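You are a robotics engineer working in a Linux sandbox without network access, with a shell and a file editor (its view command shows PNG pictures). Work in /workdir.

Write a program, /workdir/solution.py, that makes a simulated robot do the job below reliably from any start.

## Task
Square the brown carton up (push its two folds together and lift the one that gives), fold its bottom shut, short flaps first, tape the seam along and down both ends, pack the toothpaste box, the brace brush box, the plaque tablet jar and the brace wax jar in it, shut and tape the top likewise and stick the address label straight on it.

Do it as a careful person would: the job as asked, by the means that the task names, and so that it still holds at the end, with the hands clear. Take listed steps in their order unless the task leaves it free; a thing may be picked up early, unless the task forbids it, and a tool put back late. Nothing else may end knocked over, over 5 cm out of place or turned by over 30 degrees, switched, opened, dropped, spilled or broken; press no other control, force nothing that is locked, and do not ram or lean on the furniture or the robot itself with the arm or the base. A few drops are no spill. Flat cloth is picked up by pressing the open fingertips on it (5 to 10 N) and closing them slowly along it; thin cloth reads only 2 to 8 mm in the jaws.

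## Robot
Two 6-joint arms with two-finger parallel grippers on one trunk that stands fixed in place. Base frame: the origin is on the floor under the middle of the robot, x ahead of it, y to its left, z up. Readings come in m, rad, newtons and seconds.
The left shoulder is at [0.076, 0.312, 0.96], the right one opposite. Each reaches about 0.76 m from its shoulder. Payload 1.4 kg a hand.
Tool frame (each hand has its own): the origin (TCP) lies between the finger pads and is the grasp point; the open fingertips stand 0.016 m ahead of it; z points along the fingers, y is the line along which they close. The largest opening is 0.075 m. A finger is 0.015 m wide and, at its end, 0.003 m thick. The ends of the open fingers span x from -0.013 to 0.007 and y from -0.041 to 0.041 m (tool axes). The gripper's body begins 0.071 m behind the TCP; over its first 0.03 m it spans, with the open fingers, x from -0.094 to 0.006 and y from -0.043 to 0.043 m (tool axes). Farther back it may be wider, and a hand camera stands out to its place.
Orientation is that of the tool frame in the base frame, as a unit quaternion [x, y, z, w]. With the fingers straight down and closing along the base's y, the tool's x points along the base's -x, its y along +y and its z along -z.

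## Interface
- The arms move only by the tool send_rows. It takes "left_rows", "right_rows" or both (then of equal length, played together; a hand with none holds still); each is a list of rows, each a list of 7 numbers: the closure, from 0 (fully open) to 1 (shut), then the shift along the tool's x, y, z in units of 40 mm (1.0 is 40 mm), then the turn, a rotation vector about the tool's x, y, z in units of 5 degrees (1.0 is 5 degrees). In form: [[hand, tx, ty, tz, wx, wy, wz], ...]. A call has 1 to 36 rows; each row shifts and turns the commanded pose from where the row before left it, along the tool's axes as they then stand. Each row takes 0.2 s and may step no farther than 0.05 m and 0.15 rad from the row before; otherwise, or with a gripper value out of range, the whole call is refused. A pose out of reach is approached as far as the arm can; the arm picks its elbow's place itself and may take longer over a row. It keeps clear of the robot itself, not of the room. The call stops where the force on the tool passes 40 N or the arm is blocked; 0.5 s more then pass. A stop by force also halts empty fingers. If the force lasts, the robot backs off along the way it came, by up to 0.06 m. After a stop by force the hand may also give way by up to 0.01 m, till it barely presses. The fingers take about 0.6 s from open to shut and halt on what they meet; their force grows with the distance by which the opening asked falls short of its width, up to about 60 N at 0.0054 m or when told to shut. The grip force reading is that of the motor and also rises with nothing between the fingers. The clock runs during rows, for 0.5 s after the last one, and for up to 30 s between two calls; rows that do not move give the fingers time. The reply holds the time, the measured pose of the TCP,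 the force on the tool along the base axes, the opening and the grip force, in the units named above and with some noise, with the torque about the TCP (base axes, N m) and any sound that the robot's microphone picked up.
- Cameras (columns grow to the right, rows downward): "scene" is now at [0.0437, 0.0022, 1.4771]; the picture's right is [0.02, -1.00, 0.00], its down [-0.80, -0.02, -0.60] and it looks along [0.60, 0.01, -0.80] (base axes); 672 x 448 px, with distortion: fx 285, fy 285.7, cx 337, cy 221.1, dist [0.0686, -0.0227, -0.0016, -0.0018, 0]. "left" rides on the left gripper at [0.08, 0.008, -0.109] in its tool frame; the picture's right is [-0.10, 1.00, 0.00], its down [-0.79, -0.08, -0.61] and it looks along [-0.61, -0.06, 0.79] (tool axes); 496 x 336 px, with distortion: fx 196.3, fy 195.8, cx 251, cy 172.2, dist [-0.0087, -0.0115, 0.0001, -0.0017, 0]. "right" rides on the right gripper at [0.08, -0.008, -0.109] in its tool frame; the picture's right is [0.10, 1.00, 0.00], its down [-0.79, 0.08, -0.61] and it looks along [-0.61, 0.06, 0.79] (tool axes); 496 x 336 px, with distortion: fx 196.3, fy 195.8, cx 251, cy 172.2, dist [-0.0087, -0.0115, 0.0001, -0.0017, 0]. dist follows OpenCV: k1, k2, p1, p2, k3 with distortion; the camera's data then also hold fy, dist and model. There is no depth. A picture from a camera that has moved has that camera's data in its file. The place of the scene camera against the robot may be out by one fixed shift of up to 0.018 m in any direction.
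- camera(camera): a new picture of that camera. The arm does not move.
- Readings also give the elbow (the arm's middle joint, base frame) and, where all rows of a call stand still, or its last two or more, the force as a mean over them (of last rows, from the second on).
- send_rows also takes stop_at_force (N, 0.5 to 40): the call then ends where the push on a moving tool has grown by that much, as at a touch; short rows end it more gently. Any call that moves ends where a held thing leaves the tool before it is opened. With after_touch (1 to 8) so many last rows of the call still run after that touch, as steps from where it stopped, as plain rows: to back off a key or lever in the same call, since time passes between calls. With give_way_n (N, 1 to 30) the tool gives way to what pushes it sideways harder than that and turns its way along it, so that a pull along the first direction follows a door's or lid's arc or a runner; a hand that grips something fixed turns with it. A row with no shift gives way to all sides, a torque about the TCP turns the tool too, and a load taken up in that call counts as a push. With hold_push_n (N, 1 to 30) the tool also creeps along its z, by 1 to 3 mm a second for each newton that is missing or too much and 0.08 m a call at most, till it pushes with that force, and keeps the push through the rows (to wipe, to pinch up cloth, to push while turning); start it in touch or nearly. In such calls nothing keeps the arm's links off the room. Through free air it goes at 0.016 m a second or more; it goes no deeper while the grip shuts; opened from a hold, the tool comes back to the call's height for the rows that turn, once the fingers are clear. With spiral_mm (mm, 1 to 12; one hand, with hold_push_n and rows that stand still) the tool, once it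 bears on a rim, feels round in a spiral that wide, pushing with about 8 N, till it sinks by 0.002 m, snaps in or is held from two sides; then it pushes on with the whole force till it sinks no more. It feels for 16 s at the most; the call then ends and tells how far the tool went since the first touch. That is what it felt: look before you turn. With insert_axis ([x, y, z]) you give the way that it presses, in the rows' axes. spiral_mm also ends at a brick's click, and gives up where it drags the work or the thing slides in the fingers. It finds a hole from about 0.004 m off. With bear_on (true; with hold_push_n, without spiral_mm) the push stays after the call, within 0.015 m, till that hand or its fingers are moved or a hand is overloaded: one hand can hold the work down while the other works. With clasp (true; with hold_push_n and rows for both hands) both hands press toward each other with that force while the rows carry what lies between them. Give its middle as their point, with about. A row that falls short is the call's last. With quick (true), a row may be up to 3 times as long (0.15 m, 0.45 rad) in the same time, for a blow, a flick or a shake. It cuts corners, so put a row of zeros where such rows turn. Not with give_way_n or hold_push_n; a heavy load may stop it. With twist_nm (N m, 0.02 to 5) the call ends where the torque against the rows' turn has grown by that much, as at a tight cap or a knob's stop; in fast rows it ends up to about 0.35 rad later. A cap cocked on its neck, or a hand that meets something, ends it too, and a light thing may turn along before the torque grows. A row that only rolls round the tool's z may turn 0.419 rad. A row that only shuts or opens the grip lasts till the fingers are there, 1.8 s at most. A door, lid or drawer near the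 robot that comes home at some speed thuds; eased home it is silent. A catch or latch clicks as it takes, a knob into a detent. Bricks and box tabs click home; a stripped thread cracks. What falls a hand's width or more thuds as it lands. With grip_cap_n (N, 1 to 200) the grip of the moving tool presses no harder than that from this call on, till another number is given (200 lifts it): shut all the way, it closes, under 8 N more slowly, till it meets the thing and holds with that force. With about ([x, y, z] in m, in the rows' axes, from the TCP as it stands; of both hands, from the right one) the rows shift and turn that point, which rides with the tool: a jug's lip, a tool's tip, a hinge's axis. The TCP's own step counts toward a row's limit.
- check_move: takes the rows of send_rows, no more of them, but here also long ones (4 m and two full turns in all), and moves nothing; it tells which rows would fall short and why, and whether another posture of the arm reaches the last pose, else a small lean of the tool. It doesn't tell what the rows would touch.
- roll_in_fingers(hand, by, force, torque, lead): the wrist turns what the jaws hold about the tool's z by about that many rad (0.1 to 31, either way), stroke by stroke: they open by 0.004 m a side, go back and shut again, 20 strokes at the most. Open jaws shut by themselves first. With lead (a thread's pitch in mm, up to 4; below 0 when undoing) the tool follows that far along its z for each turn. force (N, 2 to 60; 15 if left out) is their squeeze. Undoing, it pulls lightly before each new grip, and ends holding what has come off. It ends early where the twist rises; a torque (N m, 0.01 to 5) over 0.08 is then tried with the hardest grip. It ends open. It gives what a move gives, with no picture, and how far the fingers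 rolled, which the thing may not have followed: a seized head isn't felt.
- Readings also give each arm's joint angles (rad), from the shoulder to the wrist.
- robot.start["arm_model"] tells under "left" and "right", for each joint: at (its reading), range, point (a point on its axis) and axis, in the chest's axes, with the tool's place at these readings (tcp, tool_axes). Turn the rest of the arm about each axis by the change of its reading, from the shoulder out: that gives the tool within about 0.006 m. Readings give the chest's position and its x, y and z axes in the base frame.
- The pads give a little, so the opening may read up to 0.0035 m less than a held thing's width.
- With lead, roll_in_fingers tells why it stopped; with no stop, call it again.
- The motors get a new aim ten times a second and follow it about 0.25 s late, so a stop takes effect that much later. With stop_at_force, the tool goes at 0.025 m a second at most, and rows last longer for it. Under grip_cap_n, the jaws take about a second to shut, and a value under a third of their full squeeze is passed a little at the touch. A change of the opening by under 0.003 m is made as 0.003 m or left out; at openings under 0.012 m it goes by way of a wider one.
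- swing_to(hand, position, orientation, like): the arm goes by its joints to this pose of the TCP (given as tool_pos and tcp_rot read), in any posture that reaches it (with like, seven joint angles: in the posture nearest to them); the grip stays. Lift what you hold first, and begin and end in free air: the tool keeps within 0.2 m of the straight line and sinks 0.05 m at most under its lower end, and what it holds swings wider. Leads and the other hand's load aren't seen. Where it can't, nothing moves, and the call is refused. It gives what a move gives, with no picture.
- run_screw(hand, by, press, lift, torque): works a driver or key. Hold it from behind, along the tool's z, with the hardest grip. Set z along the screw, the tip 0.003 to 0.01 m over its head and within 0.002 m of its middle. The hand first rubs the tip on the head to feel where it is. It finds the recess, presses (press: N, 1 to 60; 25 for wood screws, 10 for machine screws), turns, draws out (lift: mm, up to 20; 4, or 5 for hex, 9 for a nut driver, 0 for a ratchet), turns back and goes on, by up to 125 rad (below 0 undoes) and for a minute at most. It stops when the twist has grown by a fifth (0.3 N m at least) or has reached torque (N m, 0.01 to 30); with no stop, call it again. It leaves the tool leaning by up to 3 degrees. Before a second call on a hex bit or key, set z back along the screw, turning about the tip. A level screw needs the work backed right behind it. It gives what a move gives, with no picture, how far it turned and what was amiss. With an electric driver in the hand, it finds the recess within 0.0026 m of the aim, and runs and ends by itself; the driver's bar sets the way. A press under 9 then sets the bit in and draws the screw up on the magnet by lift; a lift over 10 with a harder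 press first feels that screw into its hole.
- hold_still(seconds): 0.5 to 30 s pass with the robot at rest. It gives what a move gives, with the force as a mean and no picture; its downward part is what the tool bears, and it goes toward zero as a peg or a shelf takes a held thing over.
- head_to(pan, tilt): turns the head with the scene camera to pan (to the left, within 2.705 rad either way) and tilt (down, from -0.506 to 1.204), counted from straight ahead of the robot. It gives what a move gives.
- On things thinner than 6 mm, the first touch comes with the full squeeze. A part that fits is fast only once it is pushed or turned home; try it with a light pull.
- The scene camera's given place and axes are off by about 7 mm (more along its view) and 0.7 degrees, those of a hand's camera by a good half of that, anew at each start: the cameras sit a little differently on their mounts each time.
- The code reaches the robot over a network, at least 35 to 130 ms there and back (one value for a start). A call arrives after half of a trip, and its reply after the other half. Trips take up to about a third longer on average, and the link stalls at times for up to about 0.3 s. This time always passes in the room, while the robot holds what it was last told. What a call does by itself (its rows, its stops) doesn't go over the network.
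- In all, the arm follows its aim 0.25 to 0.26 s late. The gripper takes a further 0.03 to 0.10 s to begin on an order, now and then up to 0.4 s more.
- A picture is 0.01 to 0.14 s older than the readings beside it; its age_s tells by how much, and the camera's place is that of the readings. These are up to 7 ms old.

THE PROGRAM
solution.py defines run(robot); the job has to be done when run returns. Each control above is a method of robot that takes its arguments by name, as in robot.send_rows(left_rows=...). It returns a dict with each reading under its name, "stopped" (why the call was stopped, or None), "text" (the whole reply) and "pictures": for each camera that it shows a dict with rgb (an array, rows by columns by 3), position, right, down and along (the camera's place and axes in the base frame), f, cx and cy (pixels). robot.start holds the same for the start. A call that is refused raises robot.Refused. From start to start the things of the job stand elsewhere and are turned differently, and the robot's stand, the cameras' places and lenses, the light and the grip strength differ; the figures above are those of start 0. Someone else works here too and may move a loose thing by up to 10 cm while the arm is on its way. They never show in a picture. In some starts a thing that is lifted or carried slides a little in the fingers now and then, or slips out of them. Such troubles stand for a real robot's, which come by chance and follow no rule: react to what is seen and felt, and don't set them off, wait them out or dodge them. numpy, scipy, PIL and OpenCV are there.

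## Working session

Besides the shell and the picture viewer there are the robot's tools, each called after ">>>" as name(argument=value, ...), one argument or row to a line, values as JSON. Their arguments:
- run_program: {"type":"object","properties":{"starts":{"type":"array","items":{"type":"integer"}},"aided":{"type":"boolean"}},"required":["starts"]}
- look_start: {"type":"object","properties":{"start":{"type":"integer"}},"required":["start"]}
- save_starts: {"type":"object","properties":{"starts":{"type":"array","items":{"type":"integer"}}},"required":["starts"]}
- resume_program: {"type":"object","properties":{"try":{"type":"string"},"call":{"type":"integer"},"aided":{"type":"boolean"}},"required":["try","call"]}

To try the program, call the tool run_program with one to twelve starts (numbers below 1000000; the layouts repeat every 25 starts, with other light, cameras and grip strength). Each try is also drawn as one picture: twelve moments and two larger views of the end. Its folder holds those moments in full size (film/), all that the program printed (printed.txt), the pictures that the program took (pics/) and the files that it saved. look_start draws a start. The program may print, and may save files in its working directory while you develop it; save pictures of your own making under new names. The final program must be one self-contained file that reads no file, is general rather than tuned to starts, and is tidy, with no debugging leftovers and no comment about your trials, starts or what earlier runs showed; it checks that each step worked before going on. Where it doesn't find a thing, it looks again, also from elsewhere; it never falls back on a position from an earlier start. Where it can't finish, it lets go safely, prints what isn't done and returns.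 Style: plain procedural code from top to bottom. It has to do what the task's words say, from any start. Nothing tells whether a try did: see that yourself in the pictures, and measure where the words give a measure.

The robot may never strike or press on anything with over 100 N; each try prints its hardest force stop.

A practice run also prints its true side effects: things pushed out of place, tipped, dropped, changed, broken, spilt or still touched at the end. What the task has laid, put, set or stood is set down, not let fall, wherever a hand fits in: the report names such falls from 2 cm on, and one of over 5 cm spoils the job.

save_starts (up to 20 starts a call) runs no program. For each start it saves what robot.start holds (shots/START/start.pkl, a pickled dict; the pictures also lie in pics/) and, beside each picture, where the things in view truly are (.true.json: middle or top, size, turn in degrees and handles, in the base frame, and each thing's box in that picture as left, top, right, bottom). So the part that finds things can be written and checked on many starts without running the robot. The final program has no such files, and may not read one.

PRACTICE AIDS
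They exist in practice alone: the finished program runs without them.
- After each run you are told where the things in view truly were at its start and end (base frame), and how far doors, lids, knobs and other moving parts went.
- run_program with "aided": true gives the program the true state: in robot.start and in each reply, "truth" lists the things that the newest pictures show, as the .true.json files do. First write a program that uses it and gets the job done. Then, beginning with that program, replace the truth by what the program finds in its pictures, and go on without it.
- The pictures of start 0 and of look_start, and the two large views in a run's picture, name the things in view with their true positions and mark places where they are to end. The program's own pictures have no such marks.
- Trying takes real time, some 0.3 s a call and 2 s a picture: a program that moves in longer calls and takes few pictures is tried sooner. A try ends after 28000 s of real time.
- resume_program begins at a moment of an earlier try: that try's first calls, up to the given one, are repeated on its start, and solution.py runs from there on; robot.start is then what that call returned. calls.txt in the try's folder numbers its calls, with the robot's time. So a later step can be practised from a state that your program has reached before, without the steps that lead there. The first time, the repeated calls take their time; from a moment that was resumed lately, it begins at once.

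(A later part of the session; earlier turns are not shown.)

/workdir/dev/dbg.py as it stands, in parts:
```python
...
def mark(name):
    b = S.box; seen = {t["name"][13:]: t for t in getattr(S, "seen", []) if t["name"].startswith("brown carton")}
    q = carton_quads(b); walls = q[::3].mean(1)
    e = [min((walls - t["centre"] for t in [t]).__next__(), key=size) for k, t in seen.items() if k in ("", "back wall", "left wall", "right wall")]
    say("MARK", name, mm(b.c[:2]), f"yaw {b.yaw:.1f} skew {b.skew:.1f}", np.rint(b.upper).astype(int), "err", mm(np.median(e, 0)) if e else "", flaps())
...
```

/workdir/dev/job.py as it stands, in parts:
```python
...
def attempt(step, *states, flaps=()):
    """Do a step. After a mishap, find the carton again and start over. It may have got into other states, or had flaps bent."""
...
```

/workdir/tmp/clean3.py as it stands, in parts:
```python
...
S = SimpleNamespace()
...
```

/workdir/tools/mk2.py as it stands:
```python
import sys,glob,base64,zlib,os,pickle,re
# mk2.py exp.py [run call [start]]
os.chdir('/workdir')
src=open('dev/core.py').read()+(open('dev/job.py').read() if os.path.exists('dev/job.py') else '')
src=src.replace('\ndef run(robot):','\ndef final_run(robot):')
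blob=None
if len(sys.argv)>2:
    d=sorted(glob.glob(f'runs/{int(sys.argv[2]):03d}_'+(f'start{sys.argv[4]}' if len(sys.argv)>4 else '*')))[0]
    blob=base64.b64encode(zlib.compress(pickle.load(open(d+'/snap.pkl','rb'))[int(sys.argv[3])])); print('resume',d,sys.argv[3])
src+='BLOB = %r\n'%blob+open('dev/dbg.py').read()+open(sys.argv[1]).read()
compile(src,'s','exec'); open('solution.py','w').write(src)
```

```bash
cd /workdir && cut -c1-160 runs/135_start3118/log.txt | grep -v sight
```

```text
[276]   item [669 261 740] 267 1.03 [125  36  30]
[278] at [0 2 2] 19
[279] held 38 16.1
[280] up 37 15.9
[283]   droop 0 37
[285]   droop 0 37
[285] CYCLE test
[294]   item [668 259 740] 267 1.02 [125  36  30]
[296] at [0 2 4] 19
[297] held 37 16.6
[298] up 37 16.5
[301]   droop 0 37
[303]   droop 0 37
[303] CYCLE test
[312]   item [668 258 740] 267 1.01 [125  36  30]
[314] at [0 1 3] 19
[315] held 38 15.2
[316] up 36 15.3
[319]   droop 0 36
[321]   droop 0 36
[321] CYCLE test
[330]   item [668 257 740] 264 1.01 [125  36  30]
[332] at [-1  2  2] 19
[333] held 38 15.7
[334] up 37 16.1
[337]   droop 0 37
[339]   droop 0 37
[339] CYCLE test
[348]   item [665 256 740] 264 1.03 [125  36  30]
[350] at [0 4 5] 19
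[351] deeper [0 3 1]
[352] held 39 6.2
[353] up 37 5.1
[356]   droop 70 36
[356] CYCLE the toothpaste box has turned in the fingers
[365]   item [671 241 740] 264 1.03 [125  36  30]
[367] at [1 4 4] 19
[368] deeper [0 4 0]
[369] held 37 15.9
[370] up 35 16.0
[373]   droop 0 35
[375]   droop 0 35
[375] CYCLE test
[384]   item [671 239 740] 264 1.05 [125  36  30]
[386] at [0 4 3] 19
[387] held 40 5.0
[388] up 37 6.2
[391]   droop 70 36
[391] CYCLE the toothpaste box has turned in the fingers
[400]   item [677 225 740] 264 1.01 [125  36  30]
[402] at [0 4 3] 21
[403] held 38 16.6
[404] up 36 16.9
[407]   droop 0 36
[409]   droop 0 36
[409]   shift -4
[410] low [-40 -15  40] 36
[414]   area 0.65
[414] MARK paste [460  17] yaw 9.5 skew 87.5 [-2  0  2  0] err  
```

```bash
cd /workdir; sed -n 260,575p dev/job.py; cat > dev/eg.py <<'E'
def main():
    S.reply = S.robot.start
    attempt(park_gun); mark("parked")
E
python3 tools/mk2.py dev/eg.py 132 228 3422
```

```text
ROLLER, HUB, WEIGHT = V(0.233, -0.032, 0), V(0.122, 0.03, 0), V(0.112, 0.016, -0.004)
GRASPS = {"plain": (V(0.018, 0, -0.002), lean(0, 20)), "reversed": (V(0.047, 0, -0.002), lean(0, 20, 180)),
          "from the far side": (V(0.02, 0, -0.002), lean(0, -20, 180)), "by the end": (V(-0.045, 0, 0), lean(0, 0, 180))}
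SHOULDER = V(0.06, -0.3, TABLE)


def hub(gun):
    """The place on the table under the middle of the gun's roll."""
    return gun.c + rz(gun.yaw) @ (HUB * V(1, gun.side, 0) if gun.side else wheel(gun.pitch)[0] * V(1, 1, 0))


def lying(gun, lift=0.0):
    """The place of the roller and the axes of a gun on the table."""
    return gun.c + rz(gun.yaw) @ ROLLER + (0.029 + lift) * Z, rz(gun.yaw)


def holding(roller, G, force=(0, 0, 0), carried=1.0, grasp=None):
    """The way point at which the held gun has this roller place and these axes, and pushes with a force."""
    offset, R = grasp or S.grasp
    loads = (4 * carried * Z, roller + G @ (WEIGHT - ROLLER)), (V(*force), roller)
    return loaded("right", roller + G @ (offset - ROLLER), G @ R, *loads)


def held_gun():
    (p, R), (offset, turn) = pose("right"), S.grasp
    return p + R @ turn.T @ (ROLLER - offset), R @ turn.T


def find_gun():
    """Look for the gun in the scene picture, or else from the right hand, which sees behind the feeder and the carton."""
    rest()
    gun = see_gun(look("scene"), V(0.55, -0.2), 0.45)
    for point, azimuth in ((S.feeder.c + V(0.06, 0.03, 0.24), 0), (V(0.5, -0.25, 1.0), 35)):
        if not gun:
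            swing(right=at("right", point, lean(azimuth, 30), gap=JAWS), wait=1)
            gun = see_gun(look("right"), point + 0.2 * rz(azimuth)[:, 0], 0.3)
    require(gun, "the tape gun is not to be seen")
    return gun


def grip_gun(way, cap=200):
    def over(lift, back=0.0):
        roller, G = lying(S.gun, lift)
        return (*holding(roller - back * G[:, 0], G, carried=0), 0.055)

    S.grasp = GRASPS[way]
    for _ in range(4):
        swing(right=over(0.1, 0.04 * (way == "plain")), wait=1)
        view = look("right")
        before, S.gun = S.gun, by_handle(view, S.gun) or see_gun(view, S.gun.c, 0.15) or find_gun()
        require(S.gun.side == before.side, "the tape gun does not lie as it seemed to")
        if size(S.gun.c - before.c) < 0.02:
            break
    S.home = S.home or S.gun
    swing(right=over(0.08))
    go(right=[over(0.05), over(0)], step=0.015)
    grip("right", 0, cap, wait=3 if cap > 60 else 12, thing="gun")
    require(0.017 < opening("right") < 0.026, "the tape gun's handle was missed")


def take_gun(way):
    grip_gun(way)
    S.pivot["right"] = S.grasp[1].T @ (ROLLER - S.grasp[0])
    go(right=holding(*lying(S.gun, 0.015)), step=0.01)


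def aloft(place):
    """The gun flat above a place, higher than the label feeder and away from the carton."""
    roller, G = lying(place, 0.1)
    return holding(roller - max(roller[1] - S.bench.c[1] + 0.21, 0.04) * Y, G)


def lift_gun():
    go(right=[holding(*lying(S.gun, 0.08)), aloft(S.gun)], step=0.025)


def lay_gun(place, low=False):
    if not low:
        swing(right=aloft(place))
    go(right=[holding(*lying(place, lift)) for lift in (0.08, 0.012)[low:]], step=0.03)
    go(right=holding(*lying(place, max(-0.002, -0.005 - S.grasp[0][2])), carried=0), step=0.005)
    S.gun, S.pivot["right"] = place, TIP * Z
    grip("right", 0.055, wait=2)
    go(right=(aim("right")[0] + 0.1 * Z, None))


def leeway(gun):
    """How far the parts of a gun lying like this keep from the carton's places, the label feeder and the table's front edge."""
    def beside(c, half):
        return outside(points, SimpleNamespace(c=c, yaw=0), half)

    discs = np.array([V(-0.065, 0, 0), V(0, 0, 0), V(0.06, 0, 0), HUB, V(0.19, -0.01, 0), ROLLER])
    points = gun.c + discs * V(1, gun.side, 1) @ rz(gun.yaw).T
    gaps = np.array([beside(S.bench.c, 0) - 0.127, beside(S.bench.c - 0.05 * X, (0.12, 0.105)),
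                     beside(S.feeder.c - 0.01 * X, (0.075, 0.064)), S.tray.c[0] + 0.19 - points[:, 0]])
    return np.r_[(gaps - V(0.05, 0.04, 0.035, 0.058, 0.03, 0.02)).min(1), points[3, 0] - S.front - 0.05]


def move_gun(way, place):
    """Carry the gun to a place: low over the table, unless something is in the way."""
    def stop(share):
        yaw = S.gun.yaw + share * wrap(place.yaw - S.gun.yaw)
        return SimpleNamespace(c=(1 - share) * hub(S.gun) + share * hub(place) - rz(yaw) @ HUB, yaw=yaw, side=1)

    take_gun(way)
    stops = [stop(share) for share in np.linspace(0, 1, 7)]
    path = [holding(*lying(gun, 0.025)) for gun in stops]
    low = bool(min(leeway(gun)[[0, 2]].min() for gun in stops) > -0.01 and min(room("right", *p) for p in path) > 0); say("  low", low)
    if low:
        go(right=path, step=0.02, turn=5)
    else:
        lift_gun()
    lay_gun(place, low)


def parking_place():
    """A free place where the gun lies across the arm, so that the wrist can take it in either grasp."""
    ranked = []
    for x in np.arange(0.25, 0.59, 0.015):
        for y in np.arange(-0.52, -0.2, 0.015):
            for across in (67, 76, 85, 94, 103):
                gun = SimpleNamespace(c=on_table(V(x, y)), yaw=heading(V(x, y, 0) - SHOULDER) + across, side=1)
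                way = size(hub(gun) - S.gun.c)
                ranked.append((min(leeway(gun).min(), 0.035) - 0.0004 * abs(across - 85) - 0.01 * way, gun))
    for _, gun in sorted(ranked, key=lambda entry: -entry[0]):
        if min(room("right", *holding(*lying(gun, lift), grasp=grasp)) for grasp in (GRASPS["plain"], GRASPS["reversed"]) for lift in (0, 0.1)) > 5:
            return gun
    raise Trouble("there is no room to turn the tape gun")


def clearance(p, R):
    """How far a hand at this pose keeps from the carton and the label feeder, and its body and camera from the table."""
    points = p + np.array([V(0, 0, 0), V(-0.044, 0, -0.09), V(0.09, 0, -0.118), V(-0.044, 0, -0.18)]) @ R.T
    feeder = np.hypot(outside(points, S.feeder, 0.06), np.maximum(points[:, 2] - TABLE - 0.075, 0))
    return min(*(np.minimum(outside(points, S.box), feeder) - V(0.025, 0.055, 0.025, 0.06)), *(points[1:3, 2] - TABLE - V(0.055, 0.015)))


def lane():
    """The y of the free strip of table between the carton and the label feeder."""
    return (S.bench.c[1] + S.feeder.c[1]) / 2 - 0.035


def easiest(poses, pointing, leans=()):
    """The lean of the right hand, as near a direction as may be, for which these poses keep clear of its limits and of things."""
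    def merit(R):
        return min(6, *[min(room("right", *p[:2]), 500 * clearance(*p[:2])) for p in poses(R)]) + R[:, 2] @ pointing

    R = max(leans or [lean(azimuth, tilt) for azimuth in range(-60, 61, 15) for tilt in range(10, 86, 5)], key=merit); say("  lean", np.round(R[:, 2], 2), round(merit(R), 1))
    require(merit(R) > -3, "the tape gun lies out of reach")
    return R


def back_off():
    """Open the right hand and draw it out along its fingers, then up."""
    grip("right", JAWS)
    p, R = aim("right")
    go(right=[(p - 0.05 * R[:, 2], R), (p - 0.05 * R[:, 2] + 0.08 * Z, R)], step=0.015)


def tow_gun():
    """Pinch the roller of a gun that stands on its edge far off, wherever on its arc it is, and tow the gun into the lane."""
    def arc(R):
        R = R @ rz(wrap(heading(G[:, 1] @ R), 180))
        stages = (0.085, 0.195, JAWS), (0.085, 0.145, JAWS), (0.108, 0.085, JAWS), (0.112, 0.005, JAWS), (0.112, 0.005, 0.036)
        return [at("right", hub(S.gun) + G @ V(ahead, 0, up + gap / 2 * abs(R[2, 1])), R, gap=gap) for ahead, up, gap in stages]

    G = rz(S.gun.yaw)
    leans = [lean(azimuth, tilt, roll) for azimuth in range(-60, 61, 15) for tilt in range(10, 86, 5) for roll in (90, -90)]
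    above, *down = arc(easiest(arc, -2 * G[:, 0] - 3 * Z, leans)); say("  tow", mm(hub(S.gun)), np.round(above[1][:, 2], 2), np.sign(above[1][:, 0] @ G[:, 1]))
    swing(right=above)
    go(right=down, step=0.01)
    grip("right", 0, 40, wait=6); tr("pinched", *gn())
    R = lean(0, 25, -90 * np.sign(above[1][:, 0] @ G[:, 1]))
    go(right=[at("right", on_table(V(S.front + ahead, lane()), up), R) for ahead, up in ((0.23, 0.04), (0.12, 0.07))], step=0.012, turn=3); tr("towed", *gn())
    back_off()


def topple_gun():
    """Grip a gun that stands on its edge by its roll or its raised handle, carry it into the lane and tip it over there."""
    def way(R):
        upright = lean(0, heading([-R[2, 2], R[:, 2] @ G[:, 0]]))
        edge, arm = on_table(V(max(S.front + 0.15, 0.47), lane() + 0.03)), (top - foot) @ G + 0.028 * Y
        return ([at("right", top - back * R[:, 2], R, gap=JAWS) for back in (0.08, 0)] + [at("right", top + 0.09 * Z, R, 4 * Z)]
                + [at("right", edge + rot(X, angle) @ arm + lift * Z, rot(X, angle) @ upright, load * Z)
                   for angle, lift, load in ((0, 0.09, 4), (0, 0.008, 4), (25, 0.006, 2), (46, 0.004, 0))])

    gun, foot = S.gun, hub(S.gun)
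    colour, top = ("red", gun.c + (wheel(gun.pitch)[1] - 0.018) * Z) if gun.pitch > 10 else ("orange", foot + 0.082 * Z)
    G = rz(gun.yaw if abs(gun.yaw - heading(top - SHOULDER)) < 105 else gun.yaw + 180)
    R = easiest(way, -3 * Z, [G @ rot(X, aslant) @ lean(0, tilt) for aslant in range(-16, 17, 8) for tilt in range(-40, 41, 5)]); say("  topple", mm(top))
    swing(right=way(R)[0], wait=1)
    across = np.arange(-0.055, 0.055, CELL)[:, None] * G[:, 1]
    seen = coloured(look("right"), colour, top + across); say("  across", mm(seen.sum() * CELL), seen.any() and mm(across[seen].mean(0) @ G[:, 1]), *gn())
    if seen.any():
        top, foot = top + across[seen].mean(0), foot + across[seen].mean(0)
        go(right=way(R)[:2], step=0.01); tr("astride", mm(tips("right") - top))
        grip("right", 0); tr("gripped", *gn())
        if opening("right") > 0.015:
            go(right=way(R)[2:], step=0.015, turn=5); tr("toppled", *gn())
        back_off()


def draw_gun():
    """Press on the roll of a gun that cannot be gripped where it lies, and slide it into the lane and along it, turning it lengthwise."""
    def press(share, R, lift=0.0, down=0.0):
        return at("right", start + share * shift + lift * Z, rz(share * turn) @ R, down * (0.4 * share * unit(shift) - Z), 0.05)

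    start = S.gun.c + rz(S.gun.yaw) @ (WEIGHT * V(1, S.gun.side, 0)) + 0.057 * Z
    aside = lane() - start[1]
    shift = V(max(S.front + 0.13, 0.4) - start[0] if abs(aside) < 0.07 else 0, aside, 0)
    shift = unit(shift) * min(size(shift), 0.14) if size(shift) > 0.05 else V(0.11, aside, 0)
    turn = -np.clip(wrap(S.gun.yaw, 180), -35, 35)
    if size(on_table(start) - SHOULDER) > 0.66:
        start, shift, turn = hub(S.gun) + V(-0.03, 0, 0.055), V(-0.11, np.clip(aside, -0.05, 0.05), 0), 0
    R = easiest(lambda R: [press(share, R) for share in (0, 0.5, 1)], -Z); say("  draw", mm(start), mm(shift), round(turn))
    swing(right=press(0, R, 0.08))
    go(right=press(0, R, 0.04), step=0.02)
    for lift in (0.012, -0.002):
        go(right=press(0, R, lift), step=0.005)
        if tips("right")[2] > start[2] + lift + 0.01:
            start[2] = tips("right")[2]
            break
    go(right=press(0, R, down=10), step=0.005); tr("on roll", mm(tips("right") - start))
    go(right=[press(share, R, down=10) for share in (0.5, 1)], step=0.008, turn=2.3); tr("drawn", mm(tips("right") - start))
    point, R = tips("right"), pose("right")[1]
    go(right=[at("right", point, R, -4 * Z), at("right", point + 0.06 * Z, R)], step=0.015)


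def turn_gun_over():
    """Grip the handle's end so lightly that the gun hangs down from the fingers, and lay it in the lane on its other side."""
    def hand(point, R, load=4.0):
        return loaded("right", point, R, (load * Z, point))

    def arc(foot, angle, yaw, lift=0.0):
        return foot + 0.28 * (Z * sin(angle) - rz(yaw)[:, 0] * cos(angle)) + (0.029 - 0.017 * sin(angle) + lift) * Z

    grip_gun("by the end", 12)
    yaw, R = S.gun.yaw, aim("right")[1]
    foot = S.gun.c + 0.235 * rz(yaw)[:, 0]
    go(right=[hand(arc(foot - back * rz(yaw)[:, 0], angle, yaw), R, 2) for angle, back in ((20, 0), (45, 0.06), (70, 0.13))], step=0.012); tr("raised", *gn())
    go(right=hand(arc(foot - 0.21 * rz(yaw)[:, 0], 90, yaw, 0.025), R), step=0.012); tr("hangs", *gn())
    grip("right", 0, thing="gun")
    foot = on_table(V(max(S.front + 0.33, 0.64), lane()))
    swing(right=hand(arc(foot - 0.21 * X, 90, 0, 0.035), lean(0, 20))); tr("turned", *gn())
    go(right=[hand(arc(foot - 0.12 * X, 70, 0, 0.035), lean(0, 35)), hand(arc(foot, 45, 0, 0.03), lean(0, 55))], step=0.012, turn=3)
    go(right=[hand(arc(foot, angle, 0), lean(0, tilt), 0) for angle, tilt in ((35, 55), (20, 45), (6, 30))], step=0.012, turn=3); tr("low", *gn())
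    grip("right", 0, 12, thing="gun")
    go(right=hand(arc(foot, 0, 0, -0.002), lean(0, 25), -3), step=0.005); tr("laid", *gn())
    grip("right", 0.055, wait=2)
    go(right=(aim("right")[0] + 0.1 * Z, None))


def next_move(gun):
    """A grasp in which the gun can be taken, and its parking place or else a stopover at which the grasp can be changed."""
    def grasps(place, spare=-2, gap=0.0):
        poses = {way: [holding(*lying(place, lift), grasp=GRASPS[way]) for lift in (0, 0.1)] for way in list(GRASPS)[:3]}
        return [way for way, (low, high) in poses.items() if clearance(*low) > gap and min(room("right", *low), room("right", *high)) > spare]

    def free(place):
        return leeway(place)[[0, 2, 4]].min()

    if not gun.side or leeway(gun)[2] < -0.045 or hub(gun)[1] > S.box.c[1] - 0.15:
        return None
    first, last = grasps(gun), grasps(S.parking, gap=-1)
    for way in first:
        if way in last:
            return way, S.parking
    stopovers = [SimpleNamespace(c=on_table(V(x, y)), yaw=yaw, side=gun.side) for x in np.arange(0.28, 0.58, 0.02)
                 for y in lane() - np.arange(0.03, 0.2, 0.02) for yaw in range(50, 121, 10) if first]
    for place in sorted(stopovers, key=free, reverse=True):
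        ways = grasps(place, 4) if free(place) > -0.025 else []
        for way in first:
            if way in ways and set(ways) & set(last):
                return way, place


def park_gun():
    """Bring the gun to its parking place, right side up, from wherever it lies."""
    misses = 0
    for _ in range(12):
        gun = S.gun = find_gun()
        parked = size(gun.c - S.parking.c) < 0.05 and abs(wrap(gun.yaw - S.parking.yaw)) < 25
        if parked and gun.side > 0:
            return
        move = next_move(gun); say("  move", move and (move[0], mm(move[1].c[:2]), round(move[1].yaw)))
        if parked and gun.side < 0:
            turn_gun_over()
        elif move and misses < 2:
            try:
                move_gun(*move)
            except Trouble as trouble:
                pass; say("MISHAP", trouble, frames(trouble))
                misses += 1
                let_go()
        else:
            misses = 0
            if gun.side:
                draw_gun()
            elif abs(gun.yaw) > 70 and size(hub(gun) - SHOULDER) > 0.56:
                tow_gun()
            else:
                topple_gun()
            find_carton(S.box, reach=0.08)
    raise Trouble("the tape gun cannot be fetched")


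def put_gun_back():
    park_gun()
    move_gun("plain", S.home)
    gun = find_gun()
    require(size(gun.c - S.home.c) < 0.035 and abs(wrap(gun.yaw - S.home.yaw)) < 20, "the tape gun is not back in its place")


# ---------------------------------------------------------------- squaring the carton up

def slide(points, goals, turns, force):
resume runs/132_start3422 228
```

>>> resume_program(
  try="132_start3422",
  call=228,
)

```text
start 3422: the program ran to its end; ended at 690 s after 71 calls; force stops 0; side effects: none; picture: runs/136_start3422/film.png
truly, at the start (base frame, m): toothpaste box middle [0.609, 0.254, 0.759], turned -92.0 degrees; brown carton inside top [0.47, 0.02, 0.813], turned -90.0 degrees; brace brush box middle [0.526, 0.256, 0.755], turned -92.0 degrees; plaque tablet jar middle [0.432, 0.299, 0.764], turned -92.0 degrees; brace wax jar middle [0.43, 0.221, 0.76], turned -92.0 degrees; address label middle [0.386, -0.479, 0.815], turned -88.0 degrees; label feeder middle [0.418, -0.477, 0.777], turned -88.0 degrees; folded teal t-shirt middle [0.494, 0.482, 0.792], turned -90.0 degrees; folded teal t-shirt middle [0.495, 0.483, 0.771], turned -89.0 degrees; folded teal t-shirt middle [0.499, 0.476, 0.75], turned -91.0 degrees; red tape gun middle [0.535, -0.304, 0.769], turned 5.0 degrees; brown carton right bottom flap middle [0.433, -0.15, 0.744], turned to -0.0 degrees (shut 90.0, open 0.0); brown carton back bottom flap middle [0.429, -0.12, 0.751], turned to 0.0 degrees (shut 90.0, open 0.0)
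truly, at the end (base frame, m): brown carton middle [0.423, -0.047, 0.861], turned -35.0 degrees; toothpaste box middle [0.609, 0.254, 0.759], turned -92.0 degrees; brown carton inside top [0.464, 0.011, 0.906], turned -35.0 degrees; brace brush box middle [0.526, 0.256, 0.755], turned -92.0 degrees; plaque tablet jar middle [0.432, 0.299, 0.764], turned -92.0 degrees; brace wax jar middle [0.43, 0.221, 0.76], turned -92.0 degrees; address label middle [0.386, -0.479, 0.815], turned -88.0 degrees; label feeder middle [0.418, -0.477, 0.777], turned -88.0 degrees; folded teal t-shirt middle [0.494, 0.482, 0.792], turned -90.0 degrees; folded teal t-shirt middle [0.495, 0.483, 0.771], turned -89.0 degrees; folded teal t-shirt middle [0.499, 0.476, 0.75], turned -91.0 degrees; white goods tray middle [0.511, 0.257, 0.745], turned -92.0 degrees; brown carton left wall middle [0.384, 0.069, 0.861], turned to 87.2 degrees (shut 90.0, open 0.0)
truly, parts that move: brown carton right bottom flap turns from 90 (shut) to 0 (open) degrees: -0 at the start, -0 to 164.4 on the way, 91.1 at the end; brown carton back bottom flap turns from 90 (shut) to 0 (open) degrees: 0 at the start, -19 to 90.4 on the way, 90.4 at the end; brown carton left bottom flap turns from 90 (shut) to 0 (open) degrees: 0 at the start, 0 to 165 on the way, 90.9 at the end; brown carton front bottom flap turns from 90 (shut) to 0 (open) degrees: 0 at the start, -0.6 to 90.4 on the way, 90.3 at the end; brown carton left wall turns from 90 (shut) to 0 (open) degrees: 2 at the start, 2 to 135 on the way, 87.2 at the end; brown carton left top flap turns from 90 (shut) to 0 (open) degrees: 0 at the start, 0 to 0 on the way, 0 at the end; brown carton back wall turns from 90 (shut) to 0 (open) degrees: 178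 at the start, 45 to 178 on the way, 92.8 at the end; brown carton front top flap turns from 90 (shut) to 0 (open) degrees: 0 at the start, -3.3 to 5.4 on the way, 0.5 at the end
```

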